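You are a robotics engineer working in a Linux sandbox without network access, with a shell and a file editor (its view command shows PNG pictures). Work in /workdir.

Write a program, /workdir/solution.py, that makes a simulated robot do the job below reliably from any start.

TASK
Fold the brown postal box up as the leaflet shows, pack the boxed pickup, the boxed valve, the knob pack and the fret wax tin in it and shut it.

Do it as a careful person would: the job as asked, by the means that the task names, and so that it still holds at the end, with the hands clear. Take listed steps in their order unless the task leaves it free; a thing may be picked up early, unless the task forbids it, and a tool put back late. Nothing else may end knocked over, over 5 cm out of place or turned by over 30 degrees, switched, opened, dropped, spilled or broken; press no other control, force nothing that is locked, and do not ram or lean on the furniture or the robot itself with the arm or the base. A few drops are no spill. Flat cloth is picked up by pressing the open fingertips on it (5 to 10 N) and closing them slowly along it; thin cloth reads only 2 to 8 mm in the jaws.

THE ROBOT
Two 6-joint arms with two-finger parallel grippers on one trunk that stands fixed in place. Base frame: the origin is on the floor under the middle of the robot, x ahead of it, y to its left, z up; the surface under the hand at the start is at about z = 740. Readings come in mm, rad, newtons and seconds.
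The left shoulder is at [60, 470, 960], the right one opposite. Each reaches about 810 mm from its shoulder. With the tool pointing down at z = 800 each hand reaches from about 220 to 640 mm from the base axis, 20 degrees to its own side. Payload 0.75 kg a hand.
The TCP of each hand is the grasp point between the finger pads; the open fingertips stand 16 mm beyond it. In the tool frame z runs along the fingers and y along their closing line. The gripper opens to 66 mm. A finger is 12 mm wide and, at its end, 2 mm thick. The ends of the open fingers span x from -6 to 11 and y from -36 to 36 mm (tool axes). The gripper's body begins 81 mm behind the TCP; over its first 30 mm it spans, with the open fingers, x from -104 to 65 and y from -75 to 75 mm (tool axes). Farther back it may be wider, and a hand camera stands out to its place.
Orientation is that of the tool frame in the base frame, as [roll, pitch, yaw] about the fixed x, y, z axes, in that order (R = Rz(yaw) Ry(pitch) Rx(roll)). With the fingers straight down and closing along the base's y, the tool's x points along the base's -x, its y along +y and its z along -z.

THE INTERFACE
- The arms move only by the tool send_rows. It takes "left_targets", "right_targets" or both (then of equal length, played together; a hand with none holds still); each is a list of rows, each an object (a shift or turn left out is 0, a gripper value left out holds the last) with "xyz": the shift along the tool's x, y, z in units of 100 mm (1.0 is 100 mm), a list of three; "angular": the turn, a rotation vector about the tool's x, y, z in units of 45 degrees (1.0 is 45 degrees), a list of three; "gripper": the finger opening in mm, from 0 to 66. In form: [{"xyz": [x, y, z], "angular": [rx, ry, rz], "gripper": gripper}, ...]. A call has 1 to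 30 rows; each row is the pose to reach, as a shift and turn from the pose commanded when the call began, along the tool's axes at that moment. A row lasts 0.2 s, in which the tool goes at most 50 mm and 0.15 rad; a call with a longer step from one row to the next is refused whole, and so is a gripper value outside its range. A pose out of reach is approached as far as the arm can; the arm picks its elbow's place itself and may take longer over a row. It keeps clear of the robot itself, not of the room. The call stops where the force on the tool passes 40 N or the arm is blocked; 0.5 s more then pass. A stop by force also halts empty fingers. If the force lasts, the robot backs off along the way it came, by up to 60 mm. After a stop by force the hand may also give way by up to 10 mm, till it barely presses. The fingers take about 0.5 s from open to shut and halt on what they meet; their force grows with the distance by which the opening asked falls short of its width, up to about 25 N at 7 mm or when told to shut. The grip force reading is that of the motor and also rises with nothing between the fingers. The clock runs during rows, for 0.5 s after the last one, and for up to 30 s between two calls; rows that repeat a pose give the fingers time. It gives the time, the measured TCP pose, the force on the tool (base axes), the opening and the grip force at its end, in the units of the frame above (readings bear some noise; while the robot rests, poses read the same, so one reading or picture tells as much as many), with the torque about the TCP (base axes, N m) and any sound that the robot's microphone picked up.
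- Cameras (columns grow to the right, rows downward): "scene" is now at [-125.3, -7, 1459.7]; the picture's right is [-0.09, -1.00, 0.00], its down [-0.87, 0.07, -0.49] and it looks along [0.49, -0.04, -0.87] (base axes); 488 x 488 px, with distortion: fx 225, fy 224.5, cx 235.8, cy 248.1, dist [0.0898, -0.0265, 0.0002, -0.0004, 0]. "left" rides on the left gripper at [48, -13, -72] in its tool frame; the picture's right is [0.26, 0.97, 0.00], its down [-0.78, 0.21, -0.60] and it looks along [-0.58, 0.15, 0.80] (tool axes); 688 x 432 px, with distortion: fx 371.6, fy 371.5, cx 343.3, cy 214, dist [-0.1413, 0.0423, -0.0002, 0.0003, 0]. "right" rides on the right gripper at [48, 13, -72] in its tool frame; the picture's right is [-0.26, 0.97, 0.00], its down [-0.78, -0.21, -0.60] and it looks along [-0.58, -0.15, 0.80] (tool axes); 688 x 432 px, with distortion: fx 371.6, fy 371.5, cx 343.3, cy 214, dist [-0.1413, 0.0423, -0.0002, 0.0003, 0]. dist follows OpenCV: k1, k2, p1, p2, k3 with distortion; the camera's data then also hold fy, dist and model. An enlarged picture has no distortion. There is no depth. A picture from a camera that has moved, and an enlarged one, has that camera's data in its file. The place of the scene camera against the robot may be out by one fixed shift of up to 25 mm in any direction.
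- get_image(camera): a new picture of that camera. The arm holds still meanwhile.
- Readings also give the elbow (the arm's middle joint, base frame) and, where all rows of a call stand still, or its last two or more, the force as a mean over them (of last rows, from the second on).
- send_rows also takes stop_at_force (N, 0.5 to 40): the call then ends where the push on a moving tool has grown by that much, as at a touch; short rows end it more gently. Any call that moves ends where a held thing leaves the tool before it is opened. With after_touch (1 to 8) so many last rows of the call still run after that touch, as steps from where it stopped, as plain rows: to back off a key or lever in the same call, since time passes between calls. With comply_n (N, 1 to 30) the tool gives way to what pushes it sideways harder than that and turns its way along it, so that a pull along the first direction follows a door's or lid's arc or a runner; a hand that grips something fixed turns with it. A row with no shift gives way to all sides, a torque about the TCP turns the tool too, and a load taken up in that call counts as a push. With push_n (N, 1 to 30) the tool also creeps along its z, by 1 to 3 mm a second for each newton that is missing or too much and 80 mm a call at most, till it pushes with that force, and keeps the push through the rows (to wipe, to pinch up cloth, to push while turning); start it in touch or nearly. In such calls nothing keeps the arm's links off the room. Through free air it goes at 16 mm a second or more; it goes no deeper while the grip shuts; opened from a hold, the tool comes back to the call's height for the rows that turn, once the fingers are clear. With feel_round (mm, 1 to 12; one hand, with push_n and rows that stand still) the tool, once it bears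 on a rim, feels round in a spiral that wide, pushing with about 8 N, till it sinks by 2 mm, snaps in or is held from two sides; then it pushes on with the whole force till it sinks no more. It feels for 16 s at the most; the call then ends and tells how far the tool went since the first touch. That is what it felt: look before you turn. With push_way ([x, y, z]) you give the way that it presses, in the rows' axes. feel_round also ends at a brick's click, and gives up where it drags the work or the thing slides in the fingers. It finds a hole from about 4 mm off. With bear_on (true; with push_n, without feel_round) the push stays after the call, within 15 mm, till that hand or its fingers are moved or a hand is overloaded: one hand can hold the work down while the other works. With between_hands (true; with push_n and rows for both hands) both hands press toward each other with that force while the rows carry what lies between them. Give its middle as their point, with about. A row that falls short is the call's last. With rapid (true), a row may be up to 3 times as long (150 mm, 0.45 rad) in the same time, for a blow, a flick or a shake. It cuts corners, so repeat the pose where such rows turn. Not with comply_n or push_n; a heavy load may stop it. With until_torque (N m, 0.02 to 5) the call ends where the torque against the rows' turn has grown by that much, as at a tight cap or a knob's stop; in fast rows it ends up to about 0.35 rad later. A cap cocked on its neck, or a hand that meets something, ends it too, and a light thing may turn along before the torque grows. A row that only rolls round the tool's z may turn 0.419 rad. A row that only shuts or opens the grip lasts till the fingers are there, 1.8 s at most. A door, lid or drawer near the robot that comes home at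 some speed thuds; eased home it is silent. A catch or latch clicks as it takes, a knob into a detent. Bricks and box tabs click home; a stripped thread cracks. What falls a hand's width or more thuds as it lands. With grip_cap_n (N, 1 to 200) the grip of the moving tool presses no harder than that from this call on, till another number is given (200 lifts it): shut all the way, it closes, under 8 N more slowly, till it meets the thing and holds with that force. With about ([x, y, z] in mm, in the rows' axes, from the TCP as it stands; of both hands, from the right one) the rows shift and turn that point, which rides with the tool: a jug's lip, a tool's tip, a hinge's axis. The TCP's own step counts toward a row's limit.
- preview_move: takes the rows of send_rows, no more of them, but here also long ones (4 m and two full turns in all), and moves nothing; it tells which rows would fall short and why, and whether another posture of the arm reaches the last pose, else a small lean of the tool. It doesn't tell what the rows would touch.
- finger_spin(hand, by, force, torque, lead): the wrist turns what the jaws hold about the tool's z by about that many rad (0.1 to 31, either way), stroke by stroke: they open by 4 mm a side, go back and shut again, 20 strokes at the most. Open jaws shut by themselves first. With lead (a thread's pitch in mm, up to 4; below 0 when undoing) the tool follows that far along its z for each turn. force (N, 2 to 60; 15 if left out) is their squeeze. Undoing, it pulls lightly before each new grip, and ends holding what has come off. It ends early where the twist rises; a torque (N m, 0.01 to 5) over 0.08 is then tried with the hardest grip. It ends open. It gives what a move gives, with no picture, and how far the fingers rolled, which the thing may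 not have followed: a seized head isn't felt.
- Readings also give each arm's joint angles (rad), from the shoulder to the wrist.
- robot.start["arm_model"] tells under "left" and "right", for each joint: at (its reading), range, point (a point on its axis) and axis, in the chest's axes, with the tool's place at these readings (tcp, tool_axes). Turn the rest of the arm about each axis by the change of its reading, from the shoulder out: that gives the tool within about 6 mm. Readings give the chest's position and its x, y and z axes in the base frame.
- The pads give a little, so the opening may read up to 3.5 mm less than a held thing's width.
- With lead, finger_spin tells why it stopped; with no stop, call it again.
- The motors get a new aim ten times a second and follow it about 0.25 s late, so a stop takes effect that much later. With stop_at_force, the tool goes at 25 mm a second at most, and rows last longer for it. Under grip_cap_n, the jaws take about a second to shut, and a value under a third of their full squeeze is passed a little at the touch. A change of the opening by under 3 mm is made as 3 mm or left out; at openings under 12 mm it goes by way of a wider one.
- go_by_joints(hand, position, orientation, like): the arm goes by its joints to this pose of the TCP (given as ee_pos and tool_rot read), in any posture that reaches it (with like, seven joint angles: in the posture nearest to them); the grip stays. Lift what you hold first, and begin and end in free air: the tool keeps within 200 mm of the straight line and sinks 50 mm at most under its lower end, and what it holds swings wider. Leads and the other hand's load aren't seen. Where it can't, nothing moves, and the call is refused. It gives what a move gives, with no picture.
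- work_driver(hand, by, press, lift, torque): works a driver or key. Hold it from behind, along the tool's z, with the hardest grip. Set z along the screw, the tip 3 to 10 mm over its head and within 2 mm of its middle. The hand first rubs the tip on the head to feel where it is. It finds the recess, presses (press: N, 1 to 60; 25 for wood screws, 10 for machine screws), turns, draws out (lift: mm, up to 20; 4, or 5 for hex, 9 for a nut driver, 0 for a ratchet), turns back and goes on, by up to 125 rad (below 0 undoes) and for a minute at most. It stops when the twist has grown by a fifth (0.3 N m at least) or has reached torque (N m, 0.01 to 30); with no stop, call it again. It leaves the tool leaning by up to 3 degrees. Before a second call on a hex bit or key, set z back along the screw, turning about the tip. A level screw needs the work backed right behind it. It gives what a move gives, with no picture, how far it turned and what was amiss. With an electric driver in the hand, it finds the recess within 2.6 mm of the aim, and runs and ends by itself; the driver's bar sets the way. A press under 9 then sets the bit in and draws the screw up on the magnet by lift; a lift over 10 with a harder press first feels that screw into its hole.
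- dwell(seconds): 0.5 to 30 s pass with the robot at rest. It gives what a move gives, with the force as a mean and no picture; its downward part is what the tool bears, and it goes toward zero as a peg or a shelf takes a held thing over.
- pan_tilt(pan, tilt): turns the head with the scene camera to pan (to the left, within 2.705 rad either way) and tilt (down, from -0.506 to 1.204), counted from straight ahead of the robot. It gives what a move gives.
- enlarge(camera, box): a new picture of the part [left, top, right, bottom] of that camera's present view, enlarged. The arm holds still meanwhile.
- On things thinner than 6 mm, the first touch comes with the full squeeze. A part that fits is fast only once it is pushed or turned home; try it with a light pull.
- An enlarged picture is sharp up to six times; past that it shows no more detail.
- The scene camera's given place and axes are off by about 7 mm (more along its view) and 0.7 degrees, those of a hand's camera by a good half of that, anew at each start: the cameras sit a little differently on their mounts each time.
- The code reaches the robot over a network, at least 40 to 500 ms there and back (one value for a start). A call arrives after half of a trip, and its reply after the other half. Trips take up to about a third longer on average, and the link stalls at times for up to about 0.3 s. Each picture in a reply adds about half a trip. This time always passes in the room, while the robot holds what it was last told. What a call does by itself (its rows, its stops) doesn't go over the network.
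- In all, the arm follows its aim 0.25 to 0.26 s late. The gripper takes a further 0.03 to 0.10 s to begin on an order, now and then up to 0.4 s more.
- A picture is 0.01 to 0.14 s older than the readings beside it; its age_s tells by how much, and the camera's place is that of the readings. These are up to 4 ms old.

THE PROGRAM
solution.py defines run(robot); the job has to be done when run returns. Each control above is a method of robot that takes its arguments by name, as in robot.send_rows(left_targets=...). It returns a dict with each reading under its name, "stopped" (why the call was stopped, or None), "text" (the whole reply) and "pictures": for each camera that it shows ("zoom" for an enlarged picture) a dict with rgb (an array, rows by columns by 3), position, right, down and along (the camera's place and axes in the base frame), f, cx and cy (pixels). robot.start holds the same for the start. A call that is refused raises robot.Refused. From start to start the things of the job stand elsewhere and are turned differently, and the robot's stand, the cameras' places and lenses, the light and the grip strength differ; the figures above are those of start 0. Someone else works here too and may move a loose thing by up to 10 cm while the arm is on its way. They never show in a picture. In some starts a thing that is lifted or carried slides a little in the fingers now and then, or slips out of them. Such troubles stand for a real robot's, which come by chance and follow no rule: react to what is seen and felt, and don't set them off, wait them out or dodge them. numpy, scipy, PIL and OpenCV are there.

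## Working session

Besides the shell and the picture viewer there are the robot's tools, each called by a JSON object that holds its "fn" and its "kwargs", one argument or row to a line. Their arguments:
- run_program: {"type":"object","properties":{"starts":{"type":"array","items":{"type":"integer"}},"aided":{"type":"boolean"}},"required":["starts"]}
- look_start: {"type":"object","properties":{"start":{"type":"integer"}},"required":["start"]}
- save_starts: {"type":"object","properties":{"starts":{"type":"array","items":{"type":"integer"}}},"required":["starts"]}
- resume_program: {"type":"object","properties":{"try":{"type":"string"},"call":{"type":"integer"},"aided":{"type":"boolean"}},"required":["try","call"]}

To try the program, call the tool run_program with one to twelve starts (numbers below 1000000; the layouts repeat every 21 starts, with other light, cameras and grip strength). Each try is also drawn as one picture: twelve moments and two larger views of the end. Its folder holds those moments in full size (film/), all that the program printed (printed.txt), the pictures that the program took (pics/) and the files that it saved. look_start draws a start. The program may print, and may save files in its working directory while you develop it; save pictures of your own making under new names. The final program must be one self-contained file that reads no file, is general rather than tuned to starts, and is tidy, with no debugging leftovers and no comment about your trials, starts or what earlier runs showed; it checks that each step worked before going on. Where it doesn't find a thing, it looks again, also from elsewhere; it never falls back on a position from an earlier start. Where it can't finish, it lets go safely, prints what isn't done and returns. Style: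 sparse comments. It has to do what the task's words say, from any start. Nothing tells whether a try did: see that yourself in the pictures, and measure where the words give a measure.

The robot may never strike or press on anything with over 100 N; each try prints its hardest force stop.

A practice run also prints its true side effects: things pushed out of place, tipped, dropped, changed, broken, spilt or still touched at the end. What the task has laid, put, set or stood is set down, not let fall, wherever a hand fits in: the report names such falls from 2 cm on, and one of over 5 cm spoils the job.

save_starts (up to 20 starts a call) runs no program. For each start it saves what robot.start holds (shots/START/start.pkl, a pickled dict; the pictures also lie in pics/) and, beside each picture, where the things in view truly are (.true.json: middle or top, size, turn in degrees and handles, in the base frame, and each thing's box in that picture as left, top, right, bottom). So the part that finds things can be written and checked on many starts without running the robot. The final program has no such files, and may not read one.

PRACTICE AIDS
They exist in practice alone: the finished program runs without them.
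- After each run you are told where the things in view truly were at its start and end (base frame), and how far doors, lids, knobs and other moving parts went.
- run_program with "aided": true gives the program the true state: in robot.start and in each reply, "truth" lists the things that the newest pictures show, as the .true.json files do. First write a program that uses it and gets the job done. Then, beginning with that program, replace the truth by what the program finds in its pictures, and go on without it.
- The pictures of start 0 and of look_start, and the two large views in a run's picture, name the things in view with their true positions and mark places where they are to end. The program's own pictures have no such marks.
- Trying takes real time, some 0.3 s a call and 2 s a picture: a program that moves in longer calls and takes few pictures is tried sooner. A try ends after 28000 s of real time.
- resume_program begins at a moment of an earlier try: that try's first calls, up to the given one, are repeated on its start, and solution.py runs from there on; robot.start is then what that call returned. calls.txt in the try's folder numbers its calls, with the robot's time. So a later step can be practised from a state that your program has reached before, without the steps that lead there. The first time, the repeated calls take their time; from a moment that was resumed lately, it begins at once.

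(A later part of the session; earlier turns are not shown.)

{"fn": "run_program", "kwargs": {
  "starts": [25,26,33,31,32,35],
  "aided": true
}}

```text
start 25: the program ran to its end; ended at 1396 s after 624 calls; force stops 0; side effects: none; picture: runs/048_start25/film.png
truly, at the start (base frame, mm): brown postal box middle [432.0, -72.0, 741.0], turned -7.0 degrees; boxed pickup middle [406.0, -391.0, 752.0], turned 162.0 degrees; brown postal box inside top [432.0, -71.0, 743.0], turned -7.0 degrees; boxed valve middle [554.0, -317.0, 753.0], turned 7.0 degrees; knob pack middle [558.0, 336.0, 751.0], turned 116.0 degrees; fret wax tin middle [275.0, 217.0, 750.0], turned -134.0 degrees; brown postal box left lid wing middle [347.0, 155.0, 741.0], turned to 0.0 degrees (shut 90.0, open 0.0); brown postal box left back ear middle [323.0, 50.0, 741.0], turned to 0.0 degrees (shut 90.0, open 0.0); brown postal box lid middle [458.0, 137.0, 741.0], turned to 0.0 degrees (shut 90.0, open 0.0); brown postal box back wall middle [445.0, 35.0, 741.0], turned to -0.0 degrees (shut 90.0, open 0.0); brown postal box inner wall middle [411.0, -239.0, 741.0], turned to -0.0 degrees (shut 90.0, open 0.0); brown postal box wall top middle [415.0, -209.0, 741.0], turned to -0.0 degrees (shut 90.0, open 0.0); brown postal box left front ear middle [297.0, -164.0, 741.0], turned to -0.0 degrees (shut 90.0, open 0.0); brown postal box front wall middle [419.0, -180.0, 741.0], turned to -0.0 degrees (shut 90.0, open 0.0); brown postal box left side middle [310.0, -57.0, 741.0], turned to 0.0 degrees (shut 90.0, open 0.0); brown postal box lid flap middle [470.0, 235.0, 741.0], turned to 0.0 degrees (shut 90.0, open 0.0)
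truly, at the end (base frame, mm): brown postal box middle [405.0, -47.0, 741.0], turned 0.0 degrees; boxed pickup middle [406.0, -391.0, 752.0], turned 162.0 degrees; brown postal box inside top [405.0, -46.0, 743.0], turned 0.0 degrees; boxed valve middle [554.0, -317.0, 753.0], turned 7.0 degrees; knob pack middle [558.0, 336.0, 751.0], turned 116.0 degrees; fret wax tin middle [364.0, 437.0, 750.0], turned -74.0 degrees; brown postal box inner wall middle [406.0, -137.0, 804.0], turned to 36.2 degrees (shut 90.0, open 0.0); brown postal box wall top middle [406.0, -160.0, 787.0], turned to 58.1 degrees (shut 90.0, open 0.0); brown postal box lid middle [405.0, 164.0, 741.0], turned to 0.0 degrees (shut 90.0, open 0.0); brown postal box lid flap middle [404.0, 262.0, 742.0], turned to 0.2 degrees (shut 90.0, open 0.0); brown postal box front wall middle [406.0, -145.0, 763.0], turned to 52.1 degrees (shut 90.0, open 0.0); brown postal box left front ear middle [339.0, -126.0, 768.0], turned to 89.4 degrees (shut 90.0, open 0.0); brown postal box left lid wing middle [292.0, 167.0, 742.0], turned to 0.1 degrees (shut 90.0, open 0.0); brown postal box right front ear middle [474.0, -126.0, 769.0], turned to 88.8 degrees (shut 90.0, open 0.0); brown postal box right lid wing middle [517.0, 168.0, 742.0], turned to 0.1 degrees (shut 90.0, open 0.0); brown postal box back wall middle [405.0, 61.0, 741.0], turned to -0.0 degrees (shut 90.0, open 0.0)
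truly, parts that move: brown postal box left lid wing turns from 90 (shut) to 0 (open) degrees: 0 at the start, 0 to 0.4 on the way, 0.1 at the end; brown postal box left back ear turns from 90 (shut) to 0 (open) degrees: 0 at the start, -50.7 to 153.1 on the way, 86.7 at the end; brown postal box lid turns from 90 (shut) to 0 (open) degrees: 0 at the start, -0.2 to 0 on the way, 0 at the end; brown postal box back wall turns from 90 (shut) to 0 (open) degrees: -0 at the start, -1.5 to 0.2 on the way, -0 at the end; brown postal box inner wall turns from 90 (shut) to 0 (open) degrees: -0 at the start, -0 to 63.6 on the way, 36.2 at the end; brown postal box wall top turns from 90 (shut) to 0 (open) degrees: -0 at the start, -0 to 98.3 on the way, 58.1 at the end; brown postal box left front ear turns from 90 (shut) to 0 (open) degrees: -0 at the start, -50.8 to 157.3 on the way, 89.4 at the end; brown postal box front wall turns from 90 (shut) to 0 (open) degrees: -0 at the start, -0 to 90.5 on the way, 52.1 at the end
roll the front wall over: the tabs have not clicked home
roll the front wall over: the tabs have not clicked home
roll the front wall over: the tabs have not clicked home
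roll the front wall over: the tabs have not clicked home
GAVE UP at 9 roll the front wall over

start 26: the program ran to its end; ended at 928 s after 439 calls; force stops 0; side effects: none; picture: runs/048_start26/film.png
truly, at the start (base frame, mm): brown postal box middle [444.0, -43.0, 741.0], turned 29.0 degrees; boxed pickup middle [383.0, -380.0, 752.0], turned -9.0 degrees; brown postal box inside top [443.0, -42.0, 743.0], turned 29.0 degrees; boxed valve middle [557.0, -446.0, 753.0], turned -97.0 degrees; knob pack middle [526.0, 279.0, 751.0], turned -14.0 degrees; fret wax tin middle [525.0, 382.0, 750.0], turned 53.0 degrees; brown postal box lid middle [340.0, 141.0, 741.0], turned to -0.0 degrees (shut 90.0, open 0.0); brown postal box right lid wing middle [437.0, 199.0, 741.0], turned to 0.0 degrees (shut 90.0, open 0.0); brown postal box lid flap middle [292.0, 226.0, 741.0], turned to 0.0 degrees (shut 90.0, open 0.0); brown postal box back wall middle [391.0, 51.0, 741.0], turned to -0.0 degrees (shut 90.0, open 0.0); brown postal box right back ear middle [499.0, 111.0, 741.0], turned to 0.0 degrees (shut 90.0, open 0.0); brown postal box left lid wing middle [241.0, 88.0, 741.0], turned to 0.0 degrees (shut 90.0, open 0.0); brown postal box left front ear middle [390.0, -197.0, 741.0], turned to -0.0 degrees (shut 90.0, open 0.0); brown postal box inner wall middle [527.0, -189.0, 741.0], turned to -0.0 degrees (shut 90.0, open 0.0); brown postal box left back ear middle [284.0, -10.0, 741.0], turned to 0.0 degrees (shut 90.0, open 0.0); brown postal box wall top middle [512.0, -164.0, 741.0], turned to -0.0 degrees (shut 90.0, open 0.0)
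truly, at the end (base frame, mm): brown postal box middle [408.0, -27.0, 742.0], turned 0.0 degrees; boxed pickup middle [383.0, -380.0, 752.0], turned -9.0 degrees; brown postal box inside top [408.0, -25.0, 743.0], turned 0.0 degrees; knob pack middle [579.0, 316.0, 751.0], turned -30.0 degrees; fret wax tin middle [525.0, 382.0, 750.0], turned 53.0 degrees; brown postal box right back ear middle [512.0, 80.0, 768.0], turned to -11.1 degrees (shut 90.0, open 0.0); brown postal box left side middle [306.0, -27.0, 768.0], turned to 78.7 degrees (shut 90.0, open 0.0); brown postal box right side middle [506.0, -27.0, 768.0], turned to 86.0 degrees (shut 90.0, open 0.0); brown postal box back wall middle [408.0, 81.0, 741.0], turned to -0.0 degrees (shut 90.0, open 0.0); brown postal box left front ear middle [293.0, -131.0, 765.0], turned to -25.6 degrees (shut 90.0, open 0.0); brown postal box left back ear middle [294.0, 78.0, 765.0], turned to -26.1 degrees (shut 90.0, open 0.0); brown postal box right lid wing middle [521.0, 188.0, 742.0], turned to 0.2 degrees (shut 90.0, open 0.0); brown postal box lid middle [408.0, 184.0, 741.0], turned to 0.0 degrees (shut 90.0, open 0.0); brown postal box front wall middle [408.0, -135.0, 742.0], turned to 0.3 degrees (shut 90.0, open 0.0); brown postal box wall top middle [408.0, -165.0, 742.0], turned to -0.1 degrees (shut 90.0, open 0.0); brown postal box inner wall middle [407.0, -194.0, 742.0], turned to -0.0 degrees (shut 90.0, open 0.0)
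truly, parts that move: brown postal box lid turns from 90 (shut) to 0 (open) degrees: -0 at the start, -0.3 to 0.1 on the way, 0 at the end; brown postal box right lid wing turns from 90 (shut) to 0 (open) degrees: 0 at the start, 0 to 0.3 on the way, 0.2 at the end; brown postal box lid flap turns from 90 (shut) to 0 (open) degrees: 0 at the start, 0 to 0.4 on the way, 0.3 at the end; brown postal box back wall turns from 90 (shut) to 0 (open) degrees: -0 at the start, -0 to 0.3 on the way, -0 at the end; brown postal box right back ear turns from 90 (shut) to 0 (open) degrees: 0 at the start, -26.2 to 0.2 on the way, -11.1 at the end; brown postal box left lid wing turns from 90 (shut) to 0 (open) degrees: 0 at the start, 0 to 0.2 on the way, 0.2 at the end; brown postal box left front ear turns from 90 (shut) to 0 (open) degrees: -0 at the start, -51.1 to 0.1 on the way, -25.6 at the end; brown postal box inner wall turns from 90 (shut) to 0 (open) degrees: -0 at the start, -0.1 to -0 on the way, -0 at the end
fold a side up: the edge slips off the finger
fold a side up: the edge slips off the finger
fold a side up: the edge slips off the finger
fold a side up: the edge slips off the finger
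GAVE UP at 3 fold a side up

start 33: the program ran to its end; ended at 1175 s after 527 calls; force stops 0; side effects: none; picture: runs/048_start33/film.png
truly, at the start (base frame, mm): brown postal box middle [447.0, -55.0, 741.0], turned -2.0 degrees; boxed pickup middle [345.0, -297.0, 752.0], turned 110.0 degrees; brown postal box inside top [447.0, -53.0, 743.0], turned -2.0 degrees; boxed valve middle [567.0, -454.0, 753.0], turned -95.0 degrees; knob pack middle [717.0, 265.0, 751.0], turned -80.0 degrees; fret wax tin middle [537.0, 440.0, 750.0], turned 95.0 degrees; brown postal box left lid wing middle [341.0, 163.0, 741.0], turned to 0.0 degrees (shut 90.0, open 0.0); brown postal box left front ear middle [320.0, -159.0, 741.0], turned to -0.0 degrees (shut 90.0, open 0.0); brown postal box lid middle [453.0, 156.0, 741.0], turned to 0.0 degrees (shut 90.0, open 0.0); brown postal box left side middle [324.0, -51.0, 741.0], turned to 0.0 degrees (shut 90.0, open 0.0); brown postal box lid flap middle [456.0, 255.0, 741.0], turned to 0.0 degrees (shut 90.0, open 0.0); brown postal box left back ear middle [327.0, 56.0, 741.0], turned to 0.0 degrees (shut 90.0, open 0.0); brown postal box front wall middle [443.0, -163.0, 741.0], turned to -0.0 degrees (shut 90.0, open 0.0); brown postal box back wall middle [450.0, 53.0, 741.0], turned to -0.0 degrees (shut 90.0, open 0.0); brown postal box wall top middle [442.0, -193.0, 741.0], turned to -0.0 degrees (shut 90.0, open 0.0); brown postal box inner wall middle [441.0, -222.0, 741.0], turned to -0.0 degrees (shut 90.0, open 0.0)
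truly, at the end (base frame, mm): brown postal box middle [410.0, -29.0, 741.0], turned 0.0 degrees; fret wax tin middle [365.0, -58.0, 753.0], turned -25.0 degrees; brown postal box wall top middle [411.0, -107.0, 795.0], turned to 79.3 degrees (shut 90.0, open 0.0); brown postal box left front ear middle [343.0, -108.0, 768.0], turned to 89.6 degrees (shut 90.0, open 0.0); brown postal box front wall middle [411.0, -111.0, 768.0], turned to 89.6 degrees (shut 90.0, open 0.0); brown postal box inner wall middle [411.0, -103.0, 770.0], turned to 99.8 degrees (shut 90.0, open 0.0); brown postal box lid flap middle [411.0, -99.0, 766.0], turned to 85.1 degrees (shut 90.0, open 0.0); brown postal box back wall middle [410.0, 54.0, 768.0], turned to 87.8 degrees (shut 90.0, open 0.0)
truly, parts that move: brown postal box left lid wing turns from 90 (shut) to 0 (open) degrees: 0 at the start, 0 to 142.9 on the way, 88.1 at the end; brown postal box left front ear turns from 90 (shut) to 0 (open) degrees: -0 at the start, -44.2 to 156.5 on the way, 89.6 at the end; brown postal box lid turns from 90 (shut) to 0 (open) degrees: 0 at the start, -0.1 to 94.7 on the way, 94.7 at the end; brown postal box left side turns from 90 (shut) to 0 (open) degrees: 0 at the start, -0.1 to 150.7 on the way, 89.7 at the end; brown postal box lid flap turns from 90 (shut) to 0 (open) degrees: 0 at the start, -23.2 to 131.4 on the way, 85.1 at the end; brown postal box left back ear turns from 90 (shut) to 0 (open) degrees: 0 at the start, -44.2 to 153.5 on the way, 89.8 at the end; brown postal box front wall turns from 90 (shut) to 0 (open) degrees: -0 at the start, -0.1 to 90.5 on the way, 89.6 at the end; brown postal box back wall turns from 90 (shut) to 0 (open) degrees: -0 at the start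, -1.6 to 90.5 on the way, 87.8 at the end
ALL DONE

start 31: the program ran to its end; ended at 1407 s after 658 calls; force stops 0; side effects: none; picture: runs/048_start31/film.png
truly, at the start (base frame, mm): brown postal box middle [499.0, -30.0, 741.0], turned 5.0 degrees; boxed pickup middle [411.0, -354.0, 752.0], turned -58.0 degrees; brown postal box inside top [499.0, -28.0, 743.0], turned 5.0 degrees; boxed valve middle [561.0, -351.0, 753.0], turned -93.0 degrees; knob pack middle [276.0, 232.0, 751.0], turned 84.0 degrees; fret wax tin middle [329.0, 379.0, 750.0], turned 80.0 degrees; brown postal box left lid wing middle [368.0, 174.0, 741.0], turned to 0.0 degrees (shut 90.0, open 0.0); brown postal box left back ear middle [367.0, 67.0, 741.0], turned to 0.0 degrees (shut 90.0, open 0.0); brown postal box lid middle [481.0, 181.0, 741.0], turned to 0.0 degrees (shut 90.0, open 0.0); brown postal box back wall middle [490.0, 78.0, 741.0], turned to -0.0 degrees (shut 90.0, open 0.0); brown postal box left side middle [377.0, -40.0, 741.0], turned to 0.0 degrees (shut 90.0, open 0.0); brown postal box left front ear middle [386.0, -147.0, 741.0], turned to -0.0 degrees (shut 90.0, open 0.0); brown postal box lid flap middle [472.0, 279.0, 741.0], turned to 0.0 degrees (shut 90.0, open 0.0); brown postal box inner wall middle [514.0, -196.0, 741.0], turned to -0.0 degrees (shut 90.0, open 0.0); brown postal box wall top middle [511.0, -167.0, 741.0], turned to -0.0 degrees (shut 90.0, open 0.0); brown postal box front wall middle [509.0, -137.0, 741.0], turned to -0.0 degrees (shut 90.0, open 0.0)
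truly, at the end (base frame, mm): brown postal box middle [407.0, -39.0, 741.0], turned 1.0 degrees; boxed pickup middle [415.0, -385.0, 752.0], turned 0.0 degrees; brown postal box inside top [407.0, -37.0, 743.0], turned 1.0 degrees; boxed valve middle [561.0, -351.0, 753.0], turned -93.0 degrees; knob pack middle [404.0, 444.0, 751.0], turned 0.0 degrees; fret wax tin middle [494.0, 404.0, 750.0], turned 79.0 degrees; brown postal box inner wall middle [408.0, -128.0, 803.0], turned to 36.4 degrees (shut 90.0, open 0.0); brown postal box wall top middle [409.0, -152.0, 786.0], turned to 60.8 degrees (shut 90.0, open 0.0); brown postal box lid middle [404.0, 173.0, 741.0], turned to -0.0 degrees (shut 90.0, open 0.0); brown postal box lid flap middle [403.0, 271.0, 742.0], turned to 0.2 degrees (shut 90.0, open 0.0); brown postal box front wall middle [408.0, -137.0, 763.0], turned to 51.9 degrees (shut 90.0, open 0.0); brown postal box left front ear middle [341.0, -118.0, 768.0], turned to 89.4 degrees (shut 90.0, open 0.0); brown postal box right front ear middle [477.0, -117.0, 770.0], turned to 88.1 degrees (shut 90.0, open 0.0); brown postal box left lid wing middle [291.0, 174.0, 742.0], turned to 0.1 degrees (shut 90.0, open 0.0); brown postal box right lid wing middle [516.0, 178.0, 742.0], turned to 0.1 degrees (shut 90.0, open 0.0); brown postal box back wall middle [405.0, 70.0, 741.0], turned to 0.0 degrees (shut 90.0, open 0.0)
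truly, parts that move: brown postal box left lid wing turns from 90 (shut) to 0 (open) degrees: 0 at the start, 0 to 0.3 on the way, 0.1 at the end; brown postal box left back ear turns from 90 (shut) to 0 (open) degrees: 0 at the start, -51.1 to 153.3 on the way, 86.8 at the end; brown postal box lid turns from 90 (shut) to 0 (open) degrees: 0 at the start, -0.2 to 0 on the way, -0 at the end; brown postal box back wall turns from 90 (shut) to 0 (open) degrees: -0 at the start, -1.5 to 0.2 on the way, 0 at the end; brown postal box left side turns from 90 (shut) to 0 (open) degrees: 0 at the start, 0 to 152.8 on the way, 90 at the end; brown postal box left front ear turns from 90 (shut) to 0 (open) degrees: -0 at the start, -51.1 to 156.4 on the way, 89.4 at the end; brown postal box lid flap turns from 90 (shut) to 0 (open) degrees: 0 at the start, 0 to 0.3 on the way, 0.2 at the end; brown postal box inner wall turns from 90 (shut) to 0 (open) degrees: -0 at the start, -0 to 63.9 on the way, 36.4 at the end
roll the front wall over: the tabs have not clicked home
roll the front wall over: the tabs have not clicked home
roll the front wall over: the tabs have not clicked home
roll the front wall over: the tabs have not clicked home
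GAVE UP at 9 roll the front wall over

start 32: the program ran to its end; ended at 1291 s after 520 calls; force stops 0; side effects: none; picture: runs/048_start32/film.png
truly, at the start (base frame, mm): brown postal box middle [366.0, -77.0, 741.0], turned -15.0 degrees; boxed pickup middle [558.0, -363.0, 752.0], turned -169.0 degrees; brown postal box inside top [367.0, -75.0, 743.0], turned -15.0 degrees; boxed valve middle [388.0, -371.0, 753.0], turned -46.0 degrees; knob pack middle [432.0, 383.0, 751.0], turned -138.0 degrees; fret wax tin middle [646.0, 202.0, 750.0], turned 54.0 degrees; brown postal box right front ear middle [457.0, -213.0, 741.0], turned to -0.0 degrees (shut 90.0, open 0.0); brown postal box inner wall middle [323.0, -239.0, 741.0], turned to -0.0 degrees (shut 90.0, open 0.0); brown postal box wall top middle [330.0, -210.0, 741.0], turned to -0.0 degrees (shut 90.0, open 0.0); brown postal box back wall middle [394.0, 28.0, 741.0], turned to -0.0 degrees (shut 90.0, open 0.0); brown postal box front wall middle [338.0, -181.0, 741.0], turned to -0.0 degrees (shut 90.0, open 0.0); brown postal box left back ear middle [275.0, 59.0, 741.0], turned to 0.0 degrees (shut 90.0, open 0.0); brown postal box lid middle [421.0, 127.0, 741.0], turned to 0.0 degrees (shut 90.0, open 0.0); brown postal box left lid wing middle [313.0, 160.0, 741.0], turned to 0.0 degrees (shut 90.0, open 0.0); brown postal box right side middle [485.0, -109.0, 741.0], turned to 0.0 degrees (shut 90.0, open 0.0); brown postal box left side middle [247.0, -45.0, 741.0], turned to 0.0 degrees (shut 90.0, open 0.0)
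truly, at the end (base frame, mm): brown postal box middle [410.0, -28.0, 741.0], turned -2.0 degrees; fret wax tin middle [364.0, -56.0, 753.0], turned -8.0 degrees; brown postal box wall top middle [407.0, -107.0, 795.0], turned to 78.9 degrees (shut 90.0, open 0.0); brown postal box front wall middle [407.0, -110.0, 768.0], turned to 89.6 degrees (shut 90.0, open 0.0); brown postal box inner wall middle [407.0, -103.0, 770.0], turned to 100.2 degrees (shut 90.0, open 0.0); brown postal box lid flap middle [407.0, -99.0, 766.0], turned to 85.2 degrees (shut 90.0, open 0.0); brown postal box left back ear middle [345.0, 52.0, 768.0], turned to 89.5 degrees (shut 90.0, open 0.0); brown postal box back wall middle [413.0, 54.0, 768.0], turned to 87.9 degrees (shut 90.0, open 0.0)
truly, parts that move: brown postal box right front ear turns from 90 (shut) to 0 (open) degrees: -0 at the start, -26.9 to 156 on the way, 89.6 at the end; brown postal box inner wall turns from 90 (shut) to 0 (open) degrees: -0 at the start, -0 to 129.3 on the way, 100.2 at the end; brown postal box wall top turns from 90 (shut) to 0 (open) degrees: -0 at the start, -0 to 80.9 on the way, 78.9 at the end; brown postal box back wall turns from 90 (shut) to 0 (open) degrees: -0 at the start, -1.8 to 90.5 on the way, 87.9 at the end; brown postal box front wall turns from 90 (shut) to 0 (open) degrees: -0 at the start, -0.1 to 90.5 on the way, 89.6 at the end; brown postal box left back ear turns from 90 (shut) to 0 (open) degrees: 0 at the start, -43.1 to 152.6 on the way, 89.5 at the end; brown postal box lid turns from 90 (shut) to 0 (open) degrees: 0 at the start, -0.2 to 94.6 on the way, 94.6 at the end; brown postal box left lid wing turns from 90 (shut) to 0 (open) degrees: 0 at the start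, -0.2 to 143.2 on the way, 88.1 at the end
ALL DONE

start 35: the program ran to its end; ended at 1253 s after 560 calls; force stops 0; side effects: none; picture: runs/048_start35/film.png
truly, at the start (base frame, mm): brown postal box middle [347.0, -11.0, 741.0], turned -37.0 degrees; boxed pickup middle [532.0, -417.0, 752.0], turned -107.0 degrees; brown postal box inside top [348.0, -10.0, 743.0], turned -37.0 degrees; boxed valve middle [310.0, -322.0, 753.0], turned 32.0 degrees; knob pack middle [386.0, 337.0, 751.0], turned -110.0 degrees; fret wax tin middle [608.0, 346.0, 750.0], turned 130.0 degrees; brown postal box left back ear middle [315.0, 149.0, 741.0], turned to 0.0 degrees (shut 90.0, open 0.0); brown postal box left lid wing middle [388.0, 228.0, 741.0], turned to 0.0 degrees (shut 90.0, open 0.0); brown postal box back wall middle [413.0, 75.0, 741.0], turned to -0.0 degrees (shut 90.0, open 0.0); brown postal box left side middle [249.0, 63.0, 741.0], turned to 0.0 degrees (shut 90.0, open 0.0); brown postal box right front ear middle [380.0, -171.0, 741.0], turned to -0.0 degrees (shut 90.0, open 0.0); brown postal box wall top middle [263.0, -121.0, 741.0], turned to -0.0 degrees (shut 90.0, open 0.0); brown postal box front wall middle [282.0, -97.0, 741.0], turned to -0.0 degrees (shut 90.0, open 0.0); brown postal box inner wall middle [246.0, -145.0, 741.0], turned to -0.0 degrees (shut 90.0, open 0.0); brown postal box lid middle [475.0, 157.0, 741.0], turned to 0.0 degrees (shut 90.0, open 0.0); brown postal box right side middle [445.0, -86.0, 741.0], turned to 0.0 degrees (shut 90.0, open 0.0)
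truly, at the end (base frame, mm): brown postal box middle [418.0, -30.0, 741.0], turned -2.0 degrees; fret wax tin middle [372.0, -55.0, 753.0], turned 39.0 degrees; brown postal box wall top middle [416.0, -108.0, 795.0], turned to 78.3 degrees (shut 90.0, open 0.0); brown postal box front wall middle [416.0, -112.0, 768.0], turned to 89.6 degrees (shut 90.0, open 0.0); brown postal box inner wall middle [416.0, -105.0, 770.0], turned to 100.8 degrees (shut 90.0, open 0.0); brown postal box lid flap middle [416.0, -100.0, 766.0], turned to 85.1 degrees (shut 90.0, open 0.0); brown postal box back wall middle [421.0, 53.0, 768.0], turned to 87.8 degrees (shut 90.0, open 0.0)
truly, parts that move: brown postal box left back ear turns from 90 (shut) to 0 (open) degrees: 0 at the start, -50.4 to 152.8 on the way, 89.8 at the end; brown postal box left lid wing turns from 90 (shut) to 0 (open) degrees: 0 at the start, -0.3 to 143.4 on the way, 88.1 at the end; brown postal box back wall turns from 90 (shut) to 0 (open) degrees: -0 at the start, -1.7 to 90.5 on the way, 87.8 at the end; brown postal box left side turns from 90 (shut) to 0 (open) degrees: 0 at the start, 0 to 152.7 on the way, 89.7 at the end; brown postal box right front ear turns from 90 (shut) to 0 (open) degrees: -0 at the start, -24.4 to 156.4 on the way, 89.6 at the end; brown postal box wall top turns from 90 (shut) to 0 (open) degrees: -0 at the start, -0 to 80.2 on the way, 78.3 at the end; brown postal box front wall turns from 90 (shut) to 0 (open) degrees: -0 at the start, -0.1 to 90.5 on the way, 89.6 at the end; brown postal box inner wall turns from 90 (shut) to 0 (open) degrees: -0 at the start, -0 to 126.9 on the way, 100.8 at the end
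pack the boxed pickup: the thing is not in the fingers
ALL DONE
```

```bash
cd /workdir; ls; ls dev; wc -l src/*
```

```text
dev
keep
pics
runs
shots
solution.py
src
start0
RES.py
a10.py
a11.py
a12.py
a13.py
a3.py
a4.py
a5.py
a6.py
a7.py
a8.py
a9.py
aid.py
b.sh
c1.py
cal.pkl
cals.py
choose.py
choose2.py
clear.py
clear2.py
collect.py
core.py
e1.py
e2.py
e3.py
e4.py
e5.py
e6.py
e7.py
e8.py
ed.py
f0.py
f1.py
f2.py
f3.py
f4.py
fake.py
fake2.py
g1.py
g2.py
geo.py
k1.py
kin.py
lib.py
lib0.py
mk.py
mont.py
obs.pkl
outline.py
rect.py
res.py
rig2.py
stubs.py
sum.py
t1.py
t2.py
t3.py
t4.py
t5.py
t6.py
top.py
   11 src/dbg0.py
   77 src/dbg1.py
  304 src/p1_arm.py
  135 src/p2_things.py
  195 src/p3_see.py
  442 src/p4_job.py
  372 src/p5_fold.py
 1536 total
```

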